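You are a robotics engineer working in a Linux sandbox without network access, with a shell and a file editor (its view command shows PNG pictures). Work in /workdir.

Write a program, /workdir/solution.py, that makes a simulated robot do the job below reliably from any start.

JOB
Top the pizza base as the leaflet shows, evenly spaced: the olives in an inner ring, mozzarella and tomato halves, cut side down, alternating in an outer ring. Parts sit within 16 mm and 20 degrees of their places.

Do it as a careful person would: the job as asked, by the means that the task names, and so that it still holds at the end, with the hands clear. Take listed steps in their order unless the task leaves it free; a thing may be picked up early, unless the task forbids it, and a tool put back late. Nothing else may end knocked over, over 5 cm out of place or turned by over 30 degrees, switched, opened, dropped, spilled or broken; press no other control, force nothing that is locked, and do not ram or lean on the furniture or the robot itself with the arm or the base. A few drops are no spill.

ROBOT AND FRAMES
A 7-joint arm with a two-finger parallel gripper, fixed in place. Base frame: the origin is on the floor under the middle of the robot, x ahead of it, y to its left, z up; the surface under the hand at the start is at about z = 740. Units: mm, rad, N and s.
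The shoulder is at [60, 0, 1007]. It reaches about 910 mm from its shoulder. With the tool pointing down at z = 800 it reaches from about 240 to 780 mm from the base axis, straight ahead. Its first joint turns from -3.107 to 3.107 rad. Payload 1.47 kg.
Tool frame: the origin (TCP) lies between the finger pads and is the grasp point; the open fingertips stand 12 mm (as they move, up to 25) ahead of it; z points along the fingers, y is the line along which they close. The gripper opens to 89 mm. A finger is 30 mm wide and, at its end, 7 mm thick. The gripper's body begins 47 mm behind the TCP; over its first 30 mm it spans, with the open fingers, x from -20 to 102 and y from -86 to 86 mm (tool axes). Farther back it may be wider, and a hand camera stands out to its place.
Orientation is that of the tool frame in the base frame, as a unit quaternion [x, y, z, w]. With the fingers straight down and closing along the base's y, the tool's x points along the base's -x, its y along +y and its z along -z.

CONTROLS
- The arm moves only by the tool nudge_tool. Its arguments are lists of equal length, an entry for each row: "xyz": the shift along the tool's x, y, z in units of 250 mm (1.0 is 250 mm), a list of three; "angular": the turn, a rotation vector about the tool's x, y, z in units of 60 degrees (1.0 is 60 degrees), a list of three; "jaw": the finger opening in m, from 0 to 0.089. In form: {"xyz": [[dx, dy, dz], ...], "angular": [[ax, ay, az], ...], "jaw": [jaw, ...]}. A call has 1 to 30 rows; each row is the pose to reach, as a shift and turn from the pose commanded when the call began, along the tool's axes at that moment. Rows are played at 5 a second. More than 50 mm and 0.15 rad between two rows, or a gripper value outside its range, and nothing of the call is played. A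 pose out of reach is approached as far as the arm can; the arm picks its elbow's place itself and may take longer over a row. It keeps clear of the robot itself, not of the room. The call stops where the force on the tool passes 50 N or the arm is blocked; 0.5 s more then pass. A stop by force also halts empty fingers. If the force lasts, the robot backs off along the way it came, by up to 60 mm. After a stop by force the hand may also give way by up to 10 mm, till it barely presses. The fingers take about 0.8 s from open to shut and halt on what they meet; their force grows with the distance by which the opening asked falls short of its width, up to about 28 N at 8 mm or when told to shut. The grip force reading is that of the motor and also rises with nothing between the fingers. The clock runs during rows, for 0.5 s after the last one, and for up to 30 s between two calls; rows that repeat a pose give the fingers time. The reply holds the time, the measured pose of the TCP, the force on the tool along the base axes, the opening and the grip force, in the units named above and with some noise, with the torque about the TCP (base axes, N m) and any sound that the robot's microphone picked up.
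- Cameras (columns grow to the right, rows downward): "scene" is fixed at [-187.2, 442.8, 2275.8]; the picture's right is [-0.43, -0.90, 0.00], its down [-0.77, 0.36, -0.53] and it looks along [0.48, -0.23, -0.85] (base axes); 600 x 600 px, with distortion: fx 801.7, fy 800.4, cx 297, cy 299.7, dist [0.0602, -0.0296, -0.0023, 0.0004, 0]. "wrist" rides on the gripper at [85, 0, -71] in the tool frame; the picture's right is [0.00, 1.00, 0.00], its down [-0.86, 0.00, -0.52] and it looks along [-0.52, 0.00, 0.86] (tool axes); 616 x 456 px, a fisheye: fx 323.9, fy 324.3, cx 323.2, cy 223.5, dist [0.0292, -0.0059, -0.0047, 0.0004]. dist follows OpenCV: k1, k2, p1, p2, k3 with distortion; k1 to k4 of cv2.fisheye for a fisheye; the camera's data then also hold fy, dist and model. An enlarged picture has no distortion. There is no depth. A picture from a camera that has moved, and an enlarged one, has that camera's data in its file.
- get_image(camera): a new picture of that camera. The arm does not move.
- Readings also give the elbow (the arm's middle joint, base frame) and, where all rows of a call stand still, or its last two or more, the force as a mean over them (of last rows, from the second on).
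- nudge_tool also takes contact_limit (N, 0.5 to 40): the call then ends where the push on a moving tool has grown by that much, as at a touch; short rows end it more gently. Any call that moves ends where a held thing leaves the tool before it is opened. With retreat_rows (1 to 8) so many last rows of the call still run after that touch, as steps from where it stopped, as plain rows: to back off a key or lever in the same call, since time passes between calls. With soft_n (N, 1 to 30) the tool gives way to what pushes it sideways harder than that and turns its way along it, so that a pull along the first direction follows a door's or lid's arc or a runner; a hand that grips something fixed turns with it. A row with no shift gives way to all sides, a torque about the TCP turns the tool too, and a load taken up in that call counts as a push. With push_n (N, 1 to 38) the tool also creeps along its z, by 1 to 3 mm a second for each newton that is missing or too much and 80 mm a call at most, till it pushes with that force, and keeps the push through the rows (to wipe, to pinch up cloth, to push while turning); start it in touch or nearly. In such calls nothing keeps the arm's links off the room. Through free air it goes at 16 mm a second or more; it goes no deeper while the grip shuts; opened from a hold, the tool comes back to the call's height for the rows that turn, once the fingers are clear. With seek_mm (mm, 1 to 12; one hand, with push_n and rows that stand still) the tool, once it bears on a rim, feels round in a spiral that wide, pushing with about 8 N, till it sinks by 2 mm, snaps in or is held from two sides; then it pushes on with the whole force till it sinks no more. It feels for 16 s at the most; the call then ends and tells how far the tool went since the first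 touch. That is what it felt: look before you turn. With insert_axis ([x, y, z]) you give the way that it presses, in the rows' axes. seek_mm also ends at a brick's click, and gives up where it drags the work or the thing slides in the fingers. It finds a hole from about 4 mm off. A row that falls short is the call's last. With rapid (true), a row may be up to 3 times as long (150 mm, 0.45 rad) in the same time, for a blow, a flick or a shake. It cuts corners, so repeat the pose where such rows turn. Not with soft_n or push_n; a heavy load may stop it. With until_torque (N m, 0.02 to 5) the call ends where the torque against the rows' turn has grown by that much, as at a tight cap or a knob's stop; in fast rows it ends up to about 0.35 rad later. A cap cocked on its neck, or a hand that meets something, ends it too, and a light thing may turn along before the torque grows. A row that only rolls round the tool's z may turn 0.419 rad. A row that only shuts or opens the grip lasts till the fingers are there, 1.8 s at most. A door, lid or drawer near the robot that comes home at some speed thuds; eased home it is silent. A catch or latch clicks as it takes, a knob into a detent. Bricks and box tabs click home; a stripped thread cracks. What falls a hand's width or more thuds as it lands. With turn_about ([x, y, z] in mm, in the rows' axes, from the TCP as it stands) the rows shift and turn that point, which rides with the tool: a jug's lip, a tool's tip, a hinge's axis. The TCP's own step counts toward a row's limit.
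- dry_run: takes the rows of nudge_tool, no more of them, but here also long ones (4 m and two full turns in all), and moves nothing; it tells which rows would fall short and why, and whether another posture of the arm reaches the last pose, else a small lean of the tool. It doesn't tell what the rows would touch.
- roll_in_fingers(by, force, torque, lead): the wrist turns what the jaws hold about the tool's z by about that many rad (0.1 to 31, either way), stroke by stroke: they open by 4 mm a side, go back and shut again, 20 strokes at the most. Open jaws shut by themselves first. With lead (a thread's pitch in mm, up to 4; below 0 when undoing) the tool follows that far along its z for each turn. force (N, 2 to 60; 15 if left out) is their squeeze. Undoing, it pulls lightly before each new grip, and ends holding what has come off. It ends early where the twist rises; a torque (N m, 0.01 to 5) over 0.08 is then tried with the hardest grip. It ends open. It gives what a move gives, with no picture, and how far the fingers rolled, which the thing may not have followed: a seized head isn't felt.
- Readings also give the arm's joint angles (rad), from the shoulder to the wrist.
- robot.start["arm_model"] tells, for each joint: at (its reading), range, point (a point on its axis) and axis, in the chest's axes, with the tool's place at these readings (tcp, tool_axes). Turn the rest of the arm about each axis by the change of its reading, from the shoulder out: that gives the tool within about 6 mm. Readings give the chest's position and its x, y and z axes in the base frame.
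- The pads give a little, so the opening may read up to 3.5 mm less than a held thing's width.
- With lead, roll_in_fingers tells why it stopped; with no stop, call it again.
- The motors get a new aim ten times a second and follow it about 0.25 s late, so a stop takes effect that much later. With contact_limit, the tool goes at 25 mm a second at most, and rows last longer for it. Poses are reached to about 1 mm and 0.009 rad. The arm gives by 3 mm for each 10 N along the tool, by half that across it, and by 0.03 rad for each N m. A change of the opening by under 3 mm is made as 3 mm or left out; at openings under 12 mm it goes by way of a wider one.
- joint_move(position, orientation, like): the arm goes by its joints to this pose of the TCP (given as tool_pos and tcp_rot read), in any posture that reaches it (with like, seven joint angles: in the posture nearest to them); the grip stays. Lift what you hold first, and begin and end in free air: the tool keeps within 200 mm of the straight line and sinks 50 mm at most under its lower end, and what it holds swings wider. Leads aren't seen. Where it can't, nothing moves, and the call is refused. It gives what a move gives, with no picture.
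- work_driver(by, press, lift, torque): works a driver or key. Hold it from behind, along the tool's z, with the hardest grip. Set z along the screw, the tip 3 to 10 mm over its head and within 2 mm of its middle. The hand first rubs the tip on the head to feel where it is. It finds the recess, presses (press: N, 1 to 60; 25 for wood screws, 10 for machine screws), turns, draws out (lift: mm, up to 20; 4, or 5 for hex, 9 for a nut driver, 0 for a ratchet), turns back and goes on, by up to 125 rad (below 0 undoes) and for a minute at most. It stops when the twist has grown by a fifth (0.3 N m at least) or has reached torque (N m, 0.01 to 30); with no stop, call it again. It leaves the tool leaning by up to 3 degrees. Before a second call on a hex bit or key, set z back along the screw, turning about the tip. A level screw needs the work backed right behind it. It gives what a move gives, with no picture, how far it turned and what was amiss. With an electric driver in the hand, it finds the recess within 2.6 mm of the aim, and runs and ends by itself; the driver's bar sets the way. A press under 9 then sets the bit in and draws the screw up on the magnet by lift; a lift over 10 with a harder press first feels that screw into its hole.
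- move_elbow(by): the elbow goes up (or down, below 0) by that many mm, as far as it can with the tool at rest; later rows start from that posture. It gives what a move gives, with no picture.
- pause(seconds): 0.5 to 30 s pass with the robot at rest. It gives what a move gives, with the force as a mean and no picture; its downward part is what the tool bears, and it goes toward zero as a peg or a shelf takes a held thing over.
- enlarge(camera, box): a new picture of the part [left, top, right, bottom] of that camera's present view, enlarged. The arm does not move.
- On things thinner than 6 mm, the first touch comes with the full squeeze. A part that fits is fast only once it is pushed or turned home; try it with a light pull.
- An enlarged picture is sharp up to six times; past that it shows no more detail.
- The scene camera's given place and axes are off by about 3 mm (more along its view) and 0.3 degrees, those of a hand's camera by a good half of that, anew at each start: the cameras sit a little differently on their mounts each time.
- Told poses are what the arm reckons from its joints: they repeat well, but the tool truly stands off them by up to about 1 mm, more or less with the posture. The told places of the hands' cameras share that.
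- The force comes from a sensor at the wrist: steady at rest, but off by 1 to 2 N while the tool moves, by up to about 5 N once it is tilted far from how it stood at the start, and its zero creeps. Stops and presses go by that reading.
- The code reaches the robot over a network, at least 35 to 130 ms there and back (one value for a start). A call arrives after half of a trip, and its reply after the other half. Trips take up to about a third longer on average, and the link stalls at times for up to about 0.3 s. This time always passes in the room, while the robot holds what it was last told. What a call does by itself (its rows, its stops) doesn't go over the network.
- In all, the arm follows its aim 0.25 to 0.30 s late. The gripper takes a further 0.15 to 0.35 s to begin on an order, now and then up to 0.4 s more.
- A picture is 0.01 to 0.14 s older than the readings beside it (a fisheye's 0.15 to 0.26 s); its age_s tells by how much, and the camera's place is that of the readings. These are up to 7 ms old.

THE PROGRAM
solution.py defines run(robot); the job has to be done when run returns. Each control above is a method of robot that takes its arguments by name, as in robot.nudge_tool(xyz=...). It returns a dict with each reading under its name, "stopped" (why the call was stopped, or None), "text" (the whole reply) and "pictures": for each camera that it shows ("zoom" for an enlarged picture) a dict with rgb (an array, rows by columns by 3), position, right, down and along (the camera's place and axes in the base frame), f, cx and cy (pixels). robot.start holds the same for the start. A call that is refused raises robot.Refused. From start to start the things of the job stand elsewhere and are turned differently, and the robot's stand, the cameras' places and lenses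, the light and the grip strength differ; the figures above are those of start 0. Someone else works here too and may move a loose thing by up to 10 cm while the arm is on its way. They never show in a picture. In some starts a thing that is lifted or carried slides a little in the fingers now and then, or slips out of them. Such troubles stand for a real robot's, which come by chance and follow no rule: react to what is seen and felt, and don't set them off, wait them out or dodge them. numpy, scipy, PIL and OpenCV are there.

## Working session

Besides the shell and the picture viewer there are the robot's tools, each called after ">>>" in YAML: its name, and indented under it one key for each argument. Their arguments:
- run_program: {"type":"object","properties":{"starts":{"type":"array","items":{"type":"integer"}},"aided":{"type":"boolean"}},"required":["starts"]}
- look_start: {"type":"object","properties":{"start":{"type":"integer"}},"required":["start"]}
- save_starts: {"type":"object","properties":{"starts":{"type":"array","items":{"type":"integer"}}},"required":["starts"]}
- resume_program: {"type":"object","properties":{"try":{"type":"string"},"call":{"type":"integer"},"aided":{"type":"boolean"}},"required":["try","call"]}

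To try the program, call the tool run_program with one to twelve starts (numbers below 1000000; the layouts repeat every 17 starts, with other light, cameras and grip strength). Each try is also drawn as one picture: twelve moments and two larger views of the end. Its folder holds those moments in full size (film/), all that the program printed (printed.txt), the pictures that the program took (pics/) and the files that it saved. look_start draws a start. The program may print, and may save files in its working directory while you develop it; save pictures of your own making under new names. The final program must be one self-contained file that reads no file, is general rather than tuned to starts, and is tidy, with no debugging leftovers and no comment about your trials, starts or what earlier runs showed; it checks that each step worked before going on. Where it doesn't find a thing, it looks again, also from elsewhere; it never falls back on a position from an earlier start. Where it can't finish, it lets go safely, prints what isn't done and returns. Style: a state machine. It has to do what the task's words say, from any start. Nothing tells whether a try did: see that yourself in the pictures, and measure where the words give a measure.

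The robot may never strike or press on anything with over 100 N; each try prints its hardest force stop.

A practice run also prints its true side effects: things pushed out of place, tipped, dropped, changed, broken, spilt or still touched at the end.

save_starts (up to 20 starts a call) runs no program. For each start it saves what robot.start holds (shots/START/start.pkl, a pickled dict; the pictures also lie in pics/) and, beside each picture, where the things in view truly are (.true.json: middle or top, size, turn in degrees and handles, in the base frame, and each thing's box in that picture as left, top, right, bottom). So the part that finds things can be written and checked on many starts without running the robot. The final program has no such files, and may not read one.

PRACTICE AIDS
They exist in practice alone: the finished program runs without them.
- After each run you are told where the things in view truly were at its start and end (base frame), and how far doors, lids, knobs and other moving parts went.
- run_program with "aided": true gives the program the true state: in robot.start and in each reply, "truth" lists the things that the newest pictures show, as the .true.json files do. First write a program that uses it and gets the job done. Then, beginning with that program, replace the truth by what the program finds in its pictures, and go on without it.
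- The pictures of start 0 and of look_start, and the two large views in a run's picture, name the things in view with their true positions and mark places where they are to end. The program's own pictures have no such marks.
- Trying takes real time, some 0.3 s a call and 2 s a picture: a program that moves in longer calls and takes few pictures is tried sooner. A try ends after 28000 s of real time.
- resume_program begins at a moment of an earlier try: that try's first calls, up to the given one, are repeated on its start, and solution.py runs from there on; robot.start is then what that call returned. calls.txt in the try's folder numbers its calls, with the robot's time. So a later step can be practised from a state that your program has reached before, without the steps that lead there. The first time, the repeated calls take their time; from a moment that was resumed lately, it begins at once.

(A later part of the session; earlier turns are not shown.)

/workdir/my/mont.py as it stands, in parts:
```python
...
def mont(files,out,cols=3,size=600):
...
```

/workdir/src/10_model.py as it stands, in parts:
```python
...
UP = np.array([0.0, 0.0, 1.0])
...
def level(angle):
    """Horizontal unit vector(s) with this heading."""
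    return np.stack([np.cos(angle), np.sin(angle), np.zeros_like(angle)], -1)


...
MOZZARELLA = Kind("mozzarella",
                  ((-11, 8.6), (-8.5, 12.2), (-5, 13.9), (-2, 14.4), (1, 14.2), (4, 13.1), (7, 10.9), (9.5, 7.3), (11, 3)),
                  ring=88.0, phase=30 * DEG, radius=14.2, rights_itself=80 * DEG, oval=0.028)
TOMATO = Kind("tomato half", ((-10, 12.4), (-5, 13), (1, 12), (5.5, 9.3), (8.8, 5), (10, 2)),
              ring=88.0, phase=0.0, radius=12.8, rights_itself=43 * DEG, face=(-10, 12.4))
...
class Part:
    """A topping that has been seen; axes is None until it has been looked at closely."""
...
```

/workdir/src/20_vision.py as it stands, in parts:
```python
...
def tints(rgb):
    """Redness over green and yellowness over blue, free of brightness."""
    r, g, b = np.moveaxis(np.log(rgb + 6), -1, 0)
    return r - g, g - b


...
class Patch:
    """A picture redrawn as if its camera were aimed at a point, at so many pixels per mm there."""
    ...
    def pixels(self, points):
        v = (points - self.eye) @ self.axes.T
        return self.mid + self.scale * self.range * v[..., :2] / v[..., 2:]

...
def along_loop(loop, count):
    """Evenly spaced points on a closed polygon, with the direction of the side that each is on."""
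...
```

```bash
cd /workdir; ls; ls src my runs; cat src/10_model.py; cat src/20_vision.py
```

```text
my
pics
runs
shots
solution.py
src
start0
my:
a.png
b.png
base.py
leaf.py
m0.png
m1.png
m2.png
mont.py
prof.py
prof2.py
t_fit.py
v1.py

runs:
002_start1
003_start2
004_start2
005_start2
006_start2
007_start0
007_start13
007_start5
007_start9
008_start2
009_start2

src:
10_model.py
20_vision.py
"""Top a pizza base as its leaflet shows: olives, then mozzarella, then tomato halves.

Lengths are in mm and angles in rad, in the robot's base frame unless said otherwise.
"""
from dataclasses import dataclass, field
from typing import NamedTuple

import cv2
import numpy as np
from scipy import ndimage
from scipy.spatial.transform import Rotation

DEG = np.pi / 180
UP = np.array([0.0, 0.0, 1.0])
COUNTER_Z = 740.0
BOARD_Z = COUNTER_Z + 14
FOOD_Z = COUNTER_Z + 26           # about where the middle of a topping lies


def unit(v):
    return v / np.linalg.norm(v, axis=-1, keepdims=True)


def wrap(angle):
    return (angle + np.pi) % (2 * np.pi) - np.pi


def level(angle):
    """Horizontal unit vector(s) with this heading."""
    return np.stack([np.cos(angle), np.sin(angle), np.zeros_like(angle)], -1)


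def heading(v):
    return float(np.arctan2(v[1], v[0]))


def turn(rotvec):
    return Rotation.from_rotvec(rotvec).as_matrix()


def apart(a, b):
    """Distance as seen from above."""
    return float(np.hypot(a[0] - b[0], a[1] - b[1]))


# ---------------------------------------------------------------- the recipe

@dataclass(eq=False)
class Kind:
    """One sort of topping. Its body is a profile of (z, radius) turned about its own z."""
    name: str
    profile: tuple
    ring: float                   # radius of its ring on the leaflet
    phase: float                  # angle of its first place, from the leaflet's right
    radius: float                 # of its outline, roughly
    rights_itself: float          # let go with less lean than this, it settles the right way up
    face: tuple = None            # (z, radius) of a visible flat: the cut or the pit hole
    oval: float = 0.0             # by this share its x is shorter and its y longer
    lies: bool = False            # its axis is level when it sits right
    points: np.ndarray = field(init=False)

    def __post_init__(self):
        around = level(np.arange(32) * np.pi / 16) * [1 - self.oval, 1 + self.oval, 1]
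        self.points = np.vstack([around * r + UP * z for z, r in self.profile])


OLIVE = Kind("olive", ((-12.5, 3.6), (-8.7, 7.1), (-2.6, 9.5), (4.2, 9.5), (9.8, 7.7), (12.5, 5.4)),
             ring=42.0, phase=0.0, radius=11.0, rights_itself=45 * DEG, face=(12.5, 3.3), lies=True)
MOZZARELLA = Kind("mozzarella",
                  ((-11, 8.6), (-8.5, 12.2), (-5, 13.9), (-2, 14.4), (1, 14.2), (4, 13.1), (7, 10.9), (9.5, 7.3), (11, 3)),
                  ring=88.0, phase=30 * DEG, radius=14.2, rights_itself=80 * DEG, oval=0.028)
TOMATO = Kind("tomato half", ((-10, 12.4), (-5, 13), (1, 12), (5.5, 9.3), (8.8, 5), (10, 2)),
              ring=88.0, phase=0.0, radius=12.8, rights_itself=43 * DEG, face=(-10, 12.4))
STEPS = (OLIVE, MOZZARELLA, TOMATO)
PER_RING = 6

SAUCE_RADIUS = 112.0
# The wavy rim of the sauce as the leaflet draws it: (waves per turn, amplitude, phase).
SAUCE_WAVES = ((5, 1.1, -8 * DEG), (8, 0.3, -92 * DEG), (13, 0.6, 120 * DEG))


@dataclass(eq=False)
class Part:
    """A topping that has been seen; axes is None until it has been looked at closely."""
    kind: Kind
    pos: np.ndarray
    score: float
    axes: np.ndarray = None

    @property
    def body(self):
        return self.pos + self.kind.points @ self.axes.T

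    @property
    def lean(self):
        """How far it is tipped from sitting right."""
        rise = np.clip(self.axes[2, 2], -1, 1)
        return abs(np.arcsin(rise)) if self.kind.lies else np.arccos(rise)

    @property
    def yaw(self):
        """Heading of the side that faces outward on the leaflet."""
        return heading(self.axes[:, 2 if self.kind.lies else 0])


# ---------------------------------------------------------------- pictures

def project(picture, points):
    """Pixels at which a camera sees points."""
    axes = np.array([picture["right"], picture["down"], picture["along"]])
    v = (points - picture["position"]) @ axes.T
    off = np.hypot(v[..., 0], v[..., 1]) + 1e-9
    if picture.get("model") == "fisheye":
        theta = np.arctan2(off, v[..., 2])
        scale = theta * np.polyval([*picture["dist"][3::-1], 1], theta ** 2) / off
        x, y = v[..., 0] * scale, v[..., 1] * scale
    else:
        depth = np.maximum(v[..., 2], 1.0)
        x, y = v[..., 0] / depth, v[..., 1] / depth
        if picture.get("model"):
            k1, k2, p1, p2, k3 = picture["dist"]
            r2 = np.minimum(x * x + y * y, 1.0)
            scale = np.polyval([k3, k2, k1, 1], r2)
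            x, y = (x * scale + 2 * p1 * x * y + p2 * (r2 + 2 * x * x),
                    y * scale + 2 * p2 * x * y + p1 * (r2 + 2 * y * y))
    return np.stack([picture["cx"] + picture["f"] * x, picture["cy"] + picture.get("fy", picture["f"]) * y], -1)


def sample(picture, grid, pitch):
    """Colours at a grid of points that lie pitch mm apart, and which of them are in the picture."""
    pixels = project(picture, grid).astype(np.float32)
    rgb = picture["rgb"].astype(np.float32)
    step = pitch * picture["f"] / np.linalg.norm(grid.mean((0, 1)) - picture["position"])
    if step > 1.2:
        rgb = cv2.GaussianBlur(rgb, (0, 0), 0.4 * step)
    inside = np.all((pixels >= 0) & (pixels <= np.array(rgb.shape[1::-1]) - 1), -1)
    return cv2.remap(rgb, pixels, None, cv2.INTER_LINEAR, borderMode=cv2.BORDER_REPLICATE), inside


def blur(image, sigma):
    return cv2.GaussianBlur(image, (0, 0), sigma)


def ramp(value, low, high):
    return np.clip((value - low) / (high - low), 0, 1)


def tints(rgb):
    """Redness over green and yellowness over blue, free of brightness."""
    r, g, b = np.moveaxis(np.log(rgb + 6), -1, 0)
    return r - g, g - b


def edge_field(rgb, sigma):
    """Sharp edges as (cos, sin) of twice their normal's angle; faint and strong ones weigh alike."""
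    band = blur(rgb, sigma) - blur(rgb, 3.5 * sigma)
    gx, gy = cv2.Scharr(band, -1, 1, 0) / 32, cv2.Scharr(band, -1, 0, 1) / 32
    xx, yy, xy = (blur((a * b).sum(-1), sigma) for a, b in ((gx, gx), (gy, gy), (gx, gy)))
    energy = xx + yy
    peak = ndimage.maximum_filter(energy, 2 * round(4 * sigma) + 1)
    return np.stack([xx - yy, 2 * xy], -1) / (peak + 3 * np.median(energy) + 0.02)[..., None]


class Patch:
    """A picture redrawn as if its camera were aimed at a point, at so many pixels per mm there."""

    def __init__(self, picture, centre, half, scale):
        self.eye, self.scale, self.mid = picture["position"], scale, round(half * scale)
        self.range = np.linalg.norm(centre - self.eye)
        along = unit(centre - self.eye)
        right = unit(np.cross(picture["down"], along))
        self.axes = np.array([right, np.cross(along, right), along])
        steps = np.arange(-self.mid, self.mid + 1) / scale
        grid = centre + steps[None, :, None] * self.axes[0] + steps[:, None, None] * self.axes[1]
        self.rgb, self.valid = sample(picture, grid, 1 / scale)

    def pixels(self, points):
        v = (points - self.eye) @ self.axes.T
        return self.mid + self.scale * self.range * v[..., :2] / v[..., 2:]

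    def ray(self, pixel):
        return unit(np.append((np.asarray(pixel) - self.mid) / self.scale, self.range) @ self.axes)

    def at_height(self, pixel, z):
        ray = self.ray(pixel)
        return self.eye + ray * (z - self.eye[2]) / ray[2]


# ---------------------------------------------------------------- spotting toppings

def colour_match(kind, rgb, white):
    """How well each pixel's colour suits a kind, from 0 to 1."""
    red, yellow = tints(rgb)
    light = rgb.mean(-1) / white
    if kind is TOMATO:
        return ramp(yellow, 0.25, 0.5) * ramp(red, -0.1, 0.0) * ramp(red - 0.6 * yellow, 0.2, 0.05)
    if kind is OLIVE:
        return ramp(light, 0.55, 0.4) * ramp(red, -0.15, -0.03) * ramp(red, 0.65, 0.45) * ramp(yellow, 0.35, 0.2)
    return ramp(light, 0.35, 0.55) * ramp(abs(red - 0.04), 0.22, 0.14) * ramp(abs(yellow - 0.08), 0.3, 0.2)


def outline_response(edges, long, short, angle):
    """For each pixel, how much of an ellipse about it is drawn by edges."""
    size = int(long + 6)
    y, x = np.mgrid[-size:size + 1, -size:size + 1]
    w = (x + 1j * y) * np.exp(-1j * angle)
    off = (np.hypot(w.real / long, w.imag / short) - 1) * short
    normal = np.angle(w.real / long ** 2 + 1j * w.imag / short ** 2) + angle
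    weight = np.exp(-0.5 * (off / (0.11 * short)) ** 2) / (2.2 * np.pi * (long + short))
    return sum(cv2.filter2D(edges[..., i], -1, (weight * wave(2 * normal)).astype(np.float32))
               for i, wave in enumerate((np.cos, np.sin)))


def likeness(kind, patch, edges):
    """For each pixel of a patch, how much it looks like the middle of a topping of this kind."""
    r = kind.radius * patch.scale
    if kind.lies:
        shape = np.max([outline_response(edges, 1.1 * r, 0.87 * r, a) for a in np.arange(6) * np.pi / 6], 0)
    else:
        shape = np.max([outline_response(edges, k * r, k * r, 0) for k in (0.92, 1.04)], 0)
    white = max(np.percentile(patch.rgb.mean(-1), 95), 140)
    colour = blur(colour_match(kind, patch.rgb, white).astype(np.float32), 0.35 * r)
    return shape * ramp(colour, 0.3, 0.75) * patch.valid


def spot_parts(picture, centre, half, least=0.2):
    """Everything about a point that may be a topping, best first."""
    patch = Patch(picture, centre, half, 1.5)
    edges = edge_field(patch.rgb, 1.0)
    found = []
    for kind in STEPS:
        like = likeness(kind, patch, edges)
        for row, col in np.argwhere((like > least) & (like == ndimage.maximum_filter(like, 15))):
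            found.append(Part(kind, patch.at_height((col, row), centre[2]), float(like[row, col])))
    return thin_out(found)


def thin_out(parts):
    """Of sightings that overlap, keep the best."""
    kept = []
    for part in sorted(parts, key=lambda p: -p.score):
        if all(apart(part.pos, other.pos) > 16 for other in kept):
            kept.append(part)
    return kept


# ---------------------------------------------------------------- fitting a topping's pose

def along_loop(loop, count):
    """Evenly spaced points on a closed polygon, with the direction of the side that each is on."""
    sides = np.roll(loop, -1, 0) - loop
    ends = np.concatenate([[0], np.cumsum(np.hypot(*sides.T))])
    at = (np.arange(count) + 0.5) / count * ends[-1]
    side = np.searchsorted(ends, at) - 1
    points = loop[side] + sides[side] * ((at - ends[side]) / np.diff(ends)[side])[:, None]
    return points, np.arctan2(sides[side, 1], sides[side, 0])


class CloseUp(Patch):
    """An enlarged view of one topping, against which poses can be scored."""
    SCALE, PLAY = 6, 18           # pixels per mm; pixels by which an outline may be slid

    def __init__(self, picture, centre):
        super().__init__(picture, centre, 22, self.SCALE)
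        edges = edge_field(self.rgb, 1.1)
        self.fields = {}
        for sigma in (3.0, 1.2):
            soft = blur(edges, sigma) * np.hypot(sigma, 1.4) / 1.4
            self.fields[sigma] = np.lib.stride_tricks.sliding_window_view(
                np.moveaxis(soft, -1, 0).copy(), (2 * self.PLAY + 1,) * 2, (1, 2))

    def support(self, points, direction, sigma):
        """Summed edge evidence for outline points, for every slide of the outline."""
        windows = self.fields[sigma]
        col, row = np.clip(np.round(points).astype(int) - self.PLAY, 0, windows.shape[1] - 1).T
        return -np.tensordot([np.cos(2 * direction), np.sin(2 * direction)], windows[:, row, col], 2)

    def match(self, kind, pos, axes, sigma):
        """Score of a pose, and the ray on which the topping's middle then lies."""
        hull = cv2.convexHull(self.pixels(pos + kind.points @ axes.T).astype(np.float32))[:, 0]
        total = self.support(*along_loop(hull, 64), sigma)
        if kind.face:
            z, r = kind.face
            if z * axes[:, 2] @ unit(self.eye - pos) > 0.2 * abs(z):
                rim = self.pixels(pos + (level(np.arange(24) * np.pi / 12) * r + UP * z) @ axes.T)
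                points, direction = along_loop(rim, round(3.5 * r))
                inner = np.array([cv2.pointPolygonTest(hull, tuple(p), True) > self.scale for p in points])
                total = total + self.support(points[inner], direction[inner], sigma) - 0.3 * inner.sum()
        row, col = np.unravel_index(total.argmax(), total.shape)
        return total[row, col] / 64, self.ray(self.pixels(pos) + (col - self.PLAY, row - self.PLAY))


def meet(eyes, rays, near):
    """The point closest to some rays (and, where they leave it open, to near), and their largest miss."""
    across = [np.eye(3) - np.outer(ray, ray) for ray in rays]
    point = np.linalg.solve(sum(across) + 1e-4 * np.eye(3), sum(m @ e for m, e in zip(across, eyes)) + 1e-4 * near)
    return point, max(np.linalg.norm(m @ (point - e)) for m, e in zip(across, eyes))


def trial_axes(kind):
    """Orientations spread over all the ways that a topping can lie."""
    for tilt in (0, 60, 90, 120, 180) if kind.lies else range(0, 181, 20):
        for swing in np.linspace(0, 2 * np.pi, max(1, round(20 * np.sin(tilt * DEG))), endpoint=False):
            for spin in (0, 60, 120) if kind.oval else (0,):
                yield turn(level(swing) * tilt * DEG) @ turn(UP * spin * DEG)


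def fit_part(kind, pictures, guess):
    """Position and orientation of the topping near guess, from enlargements taken at several places."""
    eyes = [picture["position"] for picture in pictures]
    rays = []
    for picture in pictures:
        patch = Patch(picture, guess, 32, 2)
        like = likeness(kind, patch, edge_field(patch.rgb, 1.0))[32:-32, 32:-32]
        rays.append(patch.ray(np.add(np.unravel_index(like.argmax(), like.shape)[::-1], 32)))
    pos, miss = meet(eyes, rays, guess)
    if miss > 6 or np.linalg.norm(pos - guess) > 35:
        return None
    views = [CloseUp(picture, pos) for picture in pictures]

    def rate(at, axes, sigma):
        scores, rays = zip(*(view.match(kind, at, axes, sigma) for view in views))
        return np.mean(scores), axes, rays

    def refine(start):
        at = meet(eyes, start[2], pos)[0]
        best = start
        for step, sigma in ((10, 3.0), (6, 1.2), (3, 1.2)):
            best = rate(at, best[1], sigma)
            for _ in range(6):
                nudges = [sign * step * DEG * axis for axis in np.diag([1, 1, 3])[:3 if kind.oval else 2] for sign in (1, -1)]
                other = max((rate(at, best[1] @ turn(n), sigma) for n in nudges), key=lambda r: r[0])
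                if other[0] <= best[0]:
                    break
                best = other
            at = meet(eyes, best[2], at)[0]
        return best

    starts = []
    for trial in sorted((rate(pos, axes, 3.0) for axes in trial_axes(kind)), key=lambda r: -r[0]):
        if len(starts) < 4 and all(trial[1][:, 2] @ other[1][:, 2] < np.cos(35 * DEG) for other in starts):
            starts.append(trial)
    results = sorted(map(refine, starts), key=lambda r: -r[0])
    score, axes, rays = results[0]
    pos, miss = meet(eyes, rays, pos)
    part = Part(kind, pos, float(score), axes)
    part.dbg = (miss, [(round(r[0], 2), round(np.degrees(np.arccos(np.clip(r[1][:, 2] @ axes[:, 2], -1, 1))))) for r in results[1:]])
    return part if miss < 3.5 else None
```

```bash
cd /workdir; cat my/t_fit.py; cat my/base.py; cat my/mont.py; nproc; free -g
```

```text
import pickle,sys,cv2,numpy as np,time
sys.path.insert(0,'my')
exec(open('src/10_model.py').read()+open('src/20_vision.py').read())
from mont import mont
K={'black olive':OLIVE,'mozzarella ball':MOZZARELLA,'cherry tomato half':TOMATO}
def cases():
    for s in (0,9,13,5):
        T,log=pickle.load(open(f'runs/007_start{s}/log.pkl','rb'))
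        for t in T[1:]:
            ps=[l[2] for l in log if l[0] in('top','side') and l[1]==t]
            if ps: yield s,t,ps
def draw(p,part):
    v=Patch(p,part.pos,22,6); c=CloseUp(p,part.pos); _,ray=c.match(part.kind,part.pos,part.axes,1.2)
    sh=v.pixels(v.eye+ray*v.range)-v.mid
    im=v.rgb[...,::-1].astype(np.uint8).copy()
    for q in along_loop(cv2.convexHull((v.pixels(part.body)+sh).astype(np.float32))[:,0],40)[0]: cv2.circle(im,tuple(q.round().astype(int)),1,(0,0,255),-1)
    return im
if __name__=='__main__':
  ims=[]
  for s,t,ps in cases():
    k=K[t['name']]; t0=time.time(); g=np.array(t['centre']); g[2]=766
    part=fit_part(k,ps,g)
    if part is None: print(s,k.name,'NONE'); continue
    print(s,k.name[:5],np.round(part.pos-t['centre'],1),'sc %.2f lean %.0f/%d dyaw %.0f'%(part.score,part.lean/DEG,t['tilt'],wrap(part.yaw-t['yaw']*DEG)/DEG),'miss %.1f'%part.dbg[0],[(float(a),b) for a,b in part.dbg[1]],'%.1fs'%(time.time()-t0))
import time, pickle
import numpy as np, cv2
from scipy.spatial.transform import Rotation as Rot
def tool(psi,tilt=0.):
    c,s=np.cos(psi),np.sin(psi)
    return np.array([[c,s,0],[s,-c,0],[0,0,-1.]])@Rot.from_rotvec([0,tilt,0]).as_matrix()
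class A:
    def __init__(s,robot):
        s.robot=robot; s.take(robot.start); s.jaw=s.r['finger_gap']
    def take(s,r):
        s.r=r; s.p=np.array(r['tool_pos'],float); s.R=Rot.from_quat(r['tcp_rot']).as_matrix(); return r
    def show(s,tag):
        r=s.r; print(tag,r['time_s'],r['tool_pos'],r['ft_force'],r['finger_gap'],r['finger_force'],r['stopped'],r.get('joint angles'),list(r.get('pictures',{})),round(time.time()%1e4,1))
    def go(s,p=None,R=None,jaw=None,step=40,hold=0,**kw):
        p=s.p if p is None else np.array(p,float); R=s.R if R is None else R
        if jaw is not None: s.jaw=jaw
        d=s.R.T@(p-s.p); w=Rot.from_matrix(s.R.T@R).as_rotvec()
        n=max(1,int(np.ceil(max(np.linalg.norm(d)/step,np.linalg.norm(w)/0.13))))
        t=list(np.arange(1,n+1)/n)+[1]*hold
        return s.take(s.robot.nudge_tool(xyz=[list(d*k/250) for k in t],angular=[list(w*k/np.radians(60)) for k in t],jaw=[s.jaw/1000]*len(t),**kw))
    def jm(s,p,R,like=None):
        kw={} if like is None else dict(like=like)
        return s.take(s.robot.joint_move(position=list(map(float,p)),orientation=list(Rot.from_matrix(R).as_quat()),**kw))
    def zoom(s,P,half=60):
        pic=s.robot.get_image(camera='wrist')['pictures']['wrist']
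        v=np.array([pic['right'],pic['down'],pic['along']])@(np.array(P)-pic['position'])
        th=np.arctan2(np.hypot(v[0],v[1]),v[2]); u=np.array([pic['cx'],pic['cy']])+pic['f']*th*v[:2]/np.hypot(v[0],v[1])
        return s.robot.enlarge(camera='wrist',box=[int(u[0]-half),int(u[1]-half),int(u[0]+half),int(u[1]+half)])
import sys, cv2, numpy as np
def mont(files,out,cols=3,size=600):
    ims=[]
    for f in files:
        im=cv2.imread(f) if isinstance(f,str) else f
        s=size/max(im.shape[:2]); im=cv2.resize(im,None,fx=s,fy=s,interpolation=cv2.INTER_AREA if s<1 else cv2.INTER_CUBIC)
        if isinstance(f,str): cv2.putText(im,f.split('/')[-1][:-4],(5,18),0,0.55,(0,255,255),1)
        ims.append(im)
    h=max(i.shape[0] for i in ims); w=max(i.shape[1] for i in ims)
    ims=[np.pad(i,((0,h-i.shape[0]),(0,w-i.shape[1]),(0,0))) for i in ims]
    while len(ims)%cols: ims.append(np.zeros_like(ims[0]))
    cv2.imwrite(out,np.vstack([np.hstack(ims[i:i+cols]) for i in range(0,len(ims),cols)]))
if __name__=='__main__':
    mont(sys.argv[4:],sys.argv[1],int(sys.argv[2]),int(sys.argv[3]))
2
               total        used        free      shared  buff/cache   available
Mem:               3           0           3           0           0           3
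Swap:              0           0           0
```

```bash
cd /workdir; python3 my/t_fit.py; cat > my/t_tom.py <<'E'
import sys; sys.path.insert(0,'my')
from t_fit import *
log=pickle.load(open('runs/008_start2/log.pkl','rb'))
ims=[]
for n,C,p in log:
    if n!='t': continue
    C=np.array([380,-321,750.])
    part=Part(TOMATO,C,0,np.eye(3))
    v=Patch(p,C,22,8); im=v.rgb[...,::-1].astype(np.uint8).copy()
    for q in along_loop(cv2.convexHull((v.pixels(part.body)).astype(np.float32))[:,0],40)[0]: cv2.circle(im,tuple(q.round().astype(int)),1,(0,0,255),-1)
    print(np.degrees(np.arcsin(-v.axes[2,2])), v.range)
    ims.append(im)
mont(ims,'my/a.png',4,353)
E
python3 my/t_tom.py
```

```text
0 olive [-0.3  0.2  2.5] sc 0.64 lean 3/0 dyaw 0 miss 0.4 [(0.64, 3), (0.62, 2), (0.5, 166)] 0.2s
0 olive [-1.1  0.4  1.9] sc 0.60 lean 8/0 dyaw -2 miss 0.4 [(0.6, 5), (0.51, 172), (0.49, 171)] 0.2s
0 olive [-0.3  0.9  2. ] sc 0.62 lean 2/0 dyaw 1 miss 0.6 [(0.61, 1), (0.55, 177), (0.55, 172)] 0.2s
0 mozza [-1.   0.4 -0.8] sc 0.67 lean 166/0 dyaw 29 miss 0.2 [(0.65, 3), (0.64, 3), (0.63, 176)] 0.4s
0 mozza [-0.9  0.5 -0.6] sc 0.69 lean 168/0 dyaw 10 miss 0.5 [(0.69, 9), (0.68, 166), (0.68, 7)] 0.4s
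0 mozza [-1.8  0.2 -0.5] sc 0.68 lean 164/0 dyaw -160 miss 0.2 [(0.66, 169), (0.66, 16), (0.64, 5)] 0.3s
0 tomat [2.2 0.3 3.1] sc 0.53 lean 34/0 dyaw 93 miss 0.7 [(0.42, 171), (0.39, 169), (0.39, 169)] 0.3s
0 tomat [ 5.5 -0.9  3.6] sc 0.48 lean 44/46 dyaw -45 miss 1.5 [(0.47, 22), (0.47, 85), (0.41, 161)] 0.3s
0 tomat [1.9 0.4 2.6] sc 0.51 lean 34/0 dyaw -159 miss 0.3 [(0.46, 156), (0.45, 150), (0.45, 166)] 0.3s
9 olive [ 1.  -1.5  1.7] sc 0.72 lean 3/0 dyaw 0 miss 0.8 [(0.72, 2), (0.71, 2), (0.54, 176)] 0.3s
9 olive [-0.  -1.  -0.3] sc 0.64 lean 4/0 dyaw -1 miss 0.9 [(0.63, 1), (0.5, 174), (0.48, 170)] 0.3s
9 olive [ 0.2 -0.1 -0.4] sc 0.60 lean 0/0 dyaw 2 miss 1.0 [(0.59, 2), (0.54, 170), (0.54, 172)] 0.2s
9 mozza [ 0.3  0.3 -2.4] sc 0.72 lean 173/0 dyaw 18 miss 1.2 [(0.72, 7), (0.71, 174), (0.71, 10)] 0.5s
9 mozza [ 0.4 -0.5 -3.4] sc 0.63 lean 168/0 dyaw -152 miss 0.7 [(0.61, 9), (0.6, 173), (0.6, 2)] 0.5s
9 mozza [-0.6 -0.3 -1.5] sc 0.71 lean 167/0 dyaw 18 miss 0.5 [(0.71, 4), (0.68, 173), (0.67, 169)] 0.3s
9 tomat [ 2.7 -1.2  1.6] sc 0.55 lean 30/0 dyaw 69 miss 0.5 [(0.48, 170), (0.47, 173), (0.4, 135)] 0.3s
9 tomat [ 0.  -0.   1.3] sc 0.50 lean 109/110 dyaw 120 miss 0.8 [(0.42, 114), (0.41, 124), (0.4, 52)] 0.3s
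9 tomat [ 7.2 -1.   0.4] sc 0.47 lean 54/39 dyaw -76 miss 0.7 [(0.45, 79), (0.43, 60), (0.42, 155)] 0.3s
13 olive [-1.5 -0.3 -0.3] sc 0.80 lean 0/0 dyaw 0 miss 1.0 [(0.8, 2), (0.79, 2), (0.61, 179)] 0.3s
13 olive [-1.4 -0.6  1.9] sc 0.79 lean 0/0 dyaw 0 miss 1.1 [(0.78, 1), (0.58, 174), (0.46, 152)] 0.2s
13 olive [-0.8 -0.1  1. ] sc 0.81 lean 2/0 dyaw -1 miss 1.5 [(0.8, 1), (0.59, 178), (0.58, 173)] 0.2s
13 mozza [-1.   0.1  0.1] sc 0.78 lean 5/0 dyaw -168 miss 1.2 [(0.77, 174), (0.77, 3), (0.76, 172)] 0.5s
13 mozza [-0.6  0.1 -3.5] sc 0.77 lean 176/0 dyaw -164 miss 1.4 [(0.77, 176), (0.77, 177), (0.76, 177)] 0.5s
13 mozza [-0.5 -0.7 -0.7] sc 0.78 lean 11/0 dyaw -158 miss 0.2 [(0.78, 170), (0.78, 164), (0.78, 12)] 0.3s
13 tomat [-1.6 -1.9  0.5] sc 0.62 lean 20/0 dyaw -173 miss 1.2 [(0.6, 148), (0.59, 150), (0.57, 66)] 0.3s
13 tomat [-1.6  0.3 -8.1] sc 0.62 lean 163/0 dyaw -50 miss 0.8 [(0.61, 3), (0.58, 146), (0.57, 26)] 0.3s
13 tomat [ 4.6 -2.   0.6] sc 0.55 lean 47/36 dyaw -78 miss 0.6 [(0.48, 138), (0.48, 136), (0.48, 136)] 0.3s
5 olive [0.7 0.5 0.8] sc 0.65 lean 2/0 dyaw 0 miss 0.9 [(0.65, 1), (0.62, 2), (0.49, 171)] 0.3s
5 olive [0.6 1.  0.9] sc 0.65 lean 3/0 dyaw -1 miss 0.5 [(0.64, 5), (0.51, 175), (0.48, 172)] 0.2s
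5 olive [1.2 1.8 0.6] sc 0.65 lean 1/0 dyaw 1 miss 0.7 [(0.65, 2), (0.54, 174), (0.53, 174)] 0.2s
5 mozza [-0.2  0.7 -0.9] sc 0.75 lean 169/0 dyaw -158 miss 0.7 [(0.75, 5), (0.74, 170), (0.74, 176)] 0.5s
5 mozza [-0.1  1.   1.2] sc 0.74 lean 7/0 dyaw 16 miss 0.6 [(0.74, 3), (0.74, 177), (0.74, 176)] 0.4s
5 mozza [-1.2  1.5 -1.9] sc 0.74 lean 165/0 dyaw -160 miss 0.1 [(0.74, 173), (0.73, 2), (0.73, 8)] 0.3s
5 tomat [5.  2.3 7.9] sc 0.51 lean 42/135 dyaw -74 miss 1.4 [(0.5, 147), (0.48, 36), (0.41, 148)] 0.3s
5 tomat [-2.8  2.  -7.5] sc 0.46 lean 155/0 dyaw 155 miss 0.4 [(0.44, 165), (0.39, 33), (0.37, 2)] 0.3s
5 tomat [ 1.7 -0.1  2. ] sc 0.55 lean 32/0 dyaw -38 miss 0.5 [(0.47, 174), (0.47, 175), (0.47, 173)] 0.3sTraceback (most recent call last):
  File "/workdir/my/t_tom.py", line 5, in <module>
    for n,C,p in log:
        ^^^^^
ValueError: not enough values to unpack (expected 3, got 2)
```

View /workdir/my/a.png

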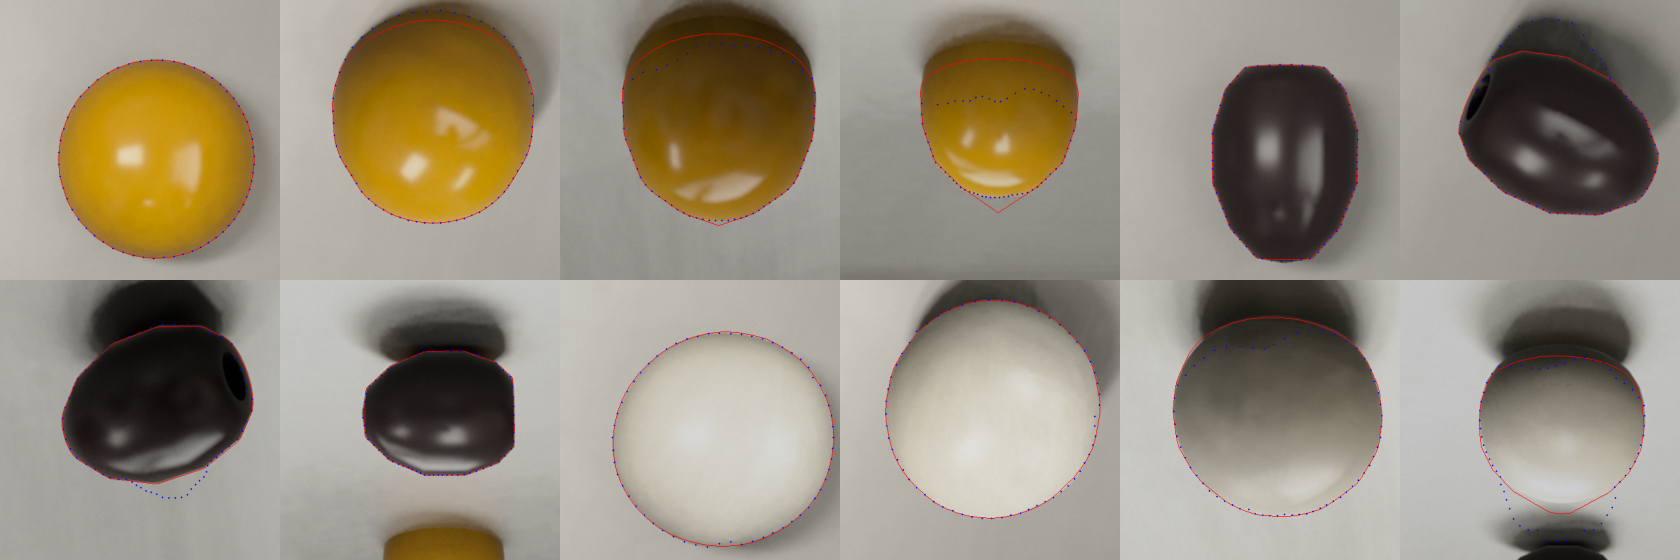

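```bash
cd /workdir; python3 - <<'E'
import pickle
log=pickle.load(open('runs/008_start2/log.pkl','rb'))
print(type(log),len(log),[type(x) for x in log], [len(x) for x in log])
print(log[0][:3] if isinstance(log[0],list) else log[0])
E
```

```text
<class 'list'> 22 [<class 'tuple'>, <class 'tuple'>, <class 'tuple'>, <class 'tuple'>, <class 'tuple'>, <class 'tuple'>, <class 'tuple'>, <class 'tuple'>, <class 'tuple'>, <class 'tuple'>, <class 'tuple'>, <class 'tuple'>, <class 'tuple'>, <class 'tuple'>, <class 'tuple'>, <class 'tuple'>, <class 'tuple'>, <class 'tuple'>, <class 'tuple'>, <class 'tuple'>, <class 'tuple'>, <class 'tuple'>] [2, 3, 3, 3, 3, 3, 3, 3, 3, 3, 3, 3, 3, 3, 3, 3, 3, 3, 3, 3, 3, 3]
('t1', {'position': array([369.4,  14.9, 901.4]), 'right': array([ 1.    ,  0.0048, -0.0019]), 'down': array([ 0.005 , -0.9874,  0.158 ]), 'along': array([-0.001 , -0.158 , -0.9874]), 'f': 1061.4, 'cx': 314.2, 'cy': 501.5, 'age_s': 0.249, 'rgb': array([[[175, 172, 164],
        [176, 173, 166],
        [177, 173, 166],
        ...,
        [200, 197, 192],
        [199, 197, 192],
        [198, 197, 193]],

       [[175, 172, 164],
        [176, 173, 166],
        [176, 173, 165],
        ...,
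        [198, 196, 192],
        [198, 197, 192],
        [199, 197, 193]],

       [[175, 173, 165],
        [175, 172, 164],
        [175, 172, 164],
        ...,
        [199, 196, 192],
        [198, 195, 191],
        [198, 194, 190]],

       ...,

       [[162, 160, 154],
        [164, 161, 154],
        [164, 160, 154],
        ...,
        [159, 155, 147],
        [156, 153, 146],
        [157, 153, 146]],

       [[163, 161, 155],
        [163, 160, 154],
        [161, 159, 153],
        ...,
        [159, 154, 147],
        [159, 155, 148],
        [158, 156, 149]],

       [[163, 162, 155],
        [161, 159, 153],
        [160, 158, 152],
        ...,
        [159, 154, 148],
        [160, 156, 149],
        [158, 155, 148]]], shape=(616, 616, 3), dtype=uint8)})
```

```bash
cd /workdir; cat > my/t_tom.py <<'E'
import sys; sys.path.insert(0,'my')
from t_fit import *
log=pickle.load(open('runs/008_start2/log.pkl','rb'))[1:]
which=sys.argv[1]
ims=[]
for n,C,p in log:
    if n!=which: continue
    C={'t':np.array([380,-321,750.]),'m':np.array([380,-121,751.])}[n]
    part=Part({'t':TOMATO,'m':MOZZARELLA}[n],C,0,np.eye(3))
    v=Patch(p,C,22,10); im=(255*(v.rgb[...,::-1]/255)**0.6).astype(np.uint8).copy()
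    for q in along_loop(cv2.convexHull((v.pixels(part.body)).astype(np.float32))[:,0],40)[0]: cv2.circle(im,tuple(q.round().astype(int)),1,(0,0,255),-1)
    print(np.degrees(np.arcsin(-v.axes[2,2])), v.range)
    ims.append(im[::-1,::-1])
mont(ims,'my/a.png',4,441)
E
python3 my/t_tom.py t
```

```text
89.5365571541128 150.4049201322882
54.4316970725768 181.20960239457509
55.355715255092804 179.28831529132066
54.53309000298071 181.10364435869312
34.55692407088526 201.86002576042637
35.20010489136827 198.80860142358028
20.66759456609072 270.2965223601665
```

View /workdir/my/a.png

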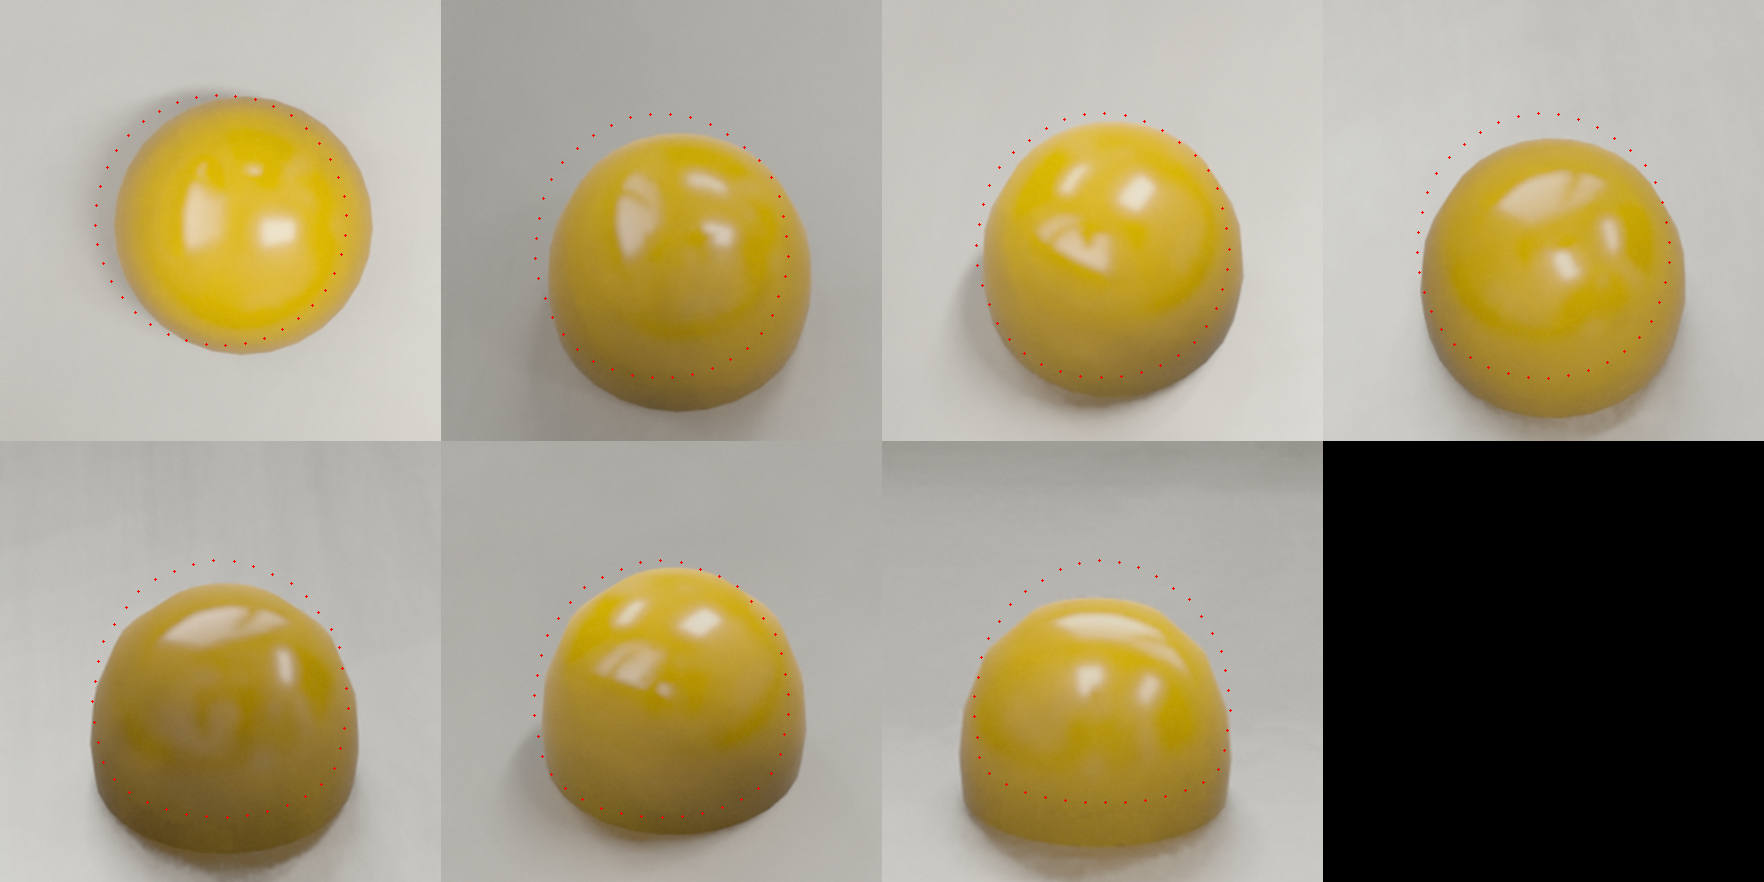

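```bash
cd /workdir; cat > my/t_tom2.py <<'E'
import sys; sys.path.insert(0,'my')
from t_fit import *
from scipy.optimize import least_squares
log=pickle.load(open('runs/008_start2/log.pkl','rb'))[1:]
C=np.array([380,-321,750.])
V=[]
th=np.arange(90)*np.pi/45; U=np.stack([np.cos(th),np.sin(th)],1)
for n,_,p in log:
    if n!='t': continue
    v=Patch(p,C,22,10); r,y=tints(v.rgb)
    m=(y>0.55).astype(np.uint8); m=cv2.morphologyEx(m,cv2.MORPH_OPEN,np.ones((5,5)))
    c=max(cv2.findContours(m,0,1)[0],key=len)[:,0].astype(float)
    V.append((v,(c@U.T).max(0)+0.5))
around=level(np.arange(64)*np.pi/32)
def pts(x,n): return np.vstack([around*x[n+i]+UP*x[i] for i in range(n)])
for z0,r0 in (([-10,-3,2,6.5,9.5,10],[13,13,11.8,9,5,2]),([-10,-4,3,8,10],[13,13,11.5,7,2]),([-10,-6,-2,2,6,9,10],[13,13,13,12,9.5,5.5,2])):
    n=len(z0)
    def res(x):
        P=pts(x,n)+C+np.append(x[2*n:2*n+2],0)+UP*x[2*n+2]; out=[]
        for i,(v,h) in enumerate(V):
            q=v.pixels(P)+x[2*n+3+2*i:2*n+5+2*i]*10
            out.append(((q@U.T).max(0)-h)/10)
        return np.concatenate(out+[0.3*x[2*n+3:],[10*(x[0]+10)]])
    s=least_squares(res,np.r_[z0,r0,np.zeros(3+2*len(V))],loss='soft_l1',f_scale=0.15)
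    print(np.round(s.x[:n],2),np.round(s.x[n:2*n],2),np.round(s.x[2*n:],1),np.sqrt(np.mean(s.fun[:630]**2)))
E
python3 my/t_tom2.py; python3 my/t_tom.py m
```

```text
[-10.    -1.14   5.02   6.92   8.99   4.05] [12.67 13.09 11.14  9.31  7.2   1.55] [ 1.5  2.3 -2.8 -0.   0.9  0.4 -0.4  1.5 -1.4 -1.2  0.  -0.6  0.   1.2
 -0.4 -0.9 -1.2] 0.1463880291428717
[-10.    -1.14   5.02   8.97   4.8 ] [12.67 13.09 11.14  7.24  5.66] [ 1.5  2.3 -2.8 -0.   0.9  0.4 -0.4  1.5 -1.4 -1.2  0.  -0.6  0.   1.2
 -0.4 -0.9 -1.2] 0.1462952013544834
[-10.    -5.41  -0.54   3.45   5.27   9.1   10.23] [12.55 13.17 12.99 11.75 11.04  7.19  2.68] [ 1.5  2.4 -2.4  0.   0.9  0.5 -0.7  1.5 -1.8 -1.1 -0.3 -0.6 -0.4  1.2
 -0.9 -0.8 -1.7] 0.13329566621809777
89.68998064815663 149.00218119208859
54.787249806052856 178.82133541610747
54.9234687195335 178.52229552635717
54.52267137242893 179.77633325885807
34.34851609395139 201.1607566102295
35.39676649731331 197.1565367924686
20.742727582310955 269.3603905551074
```

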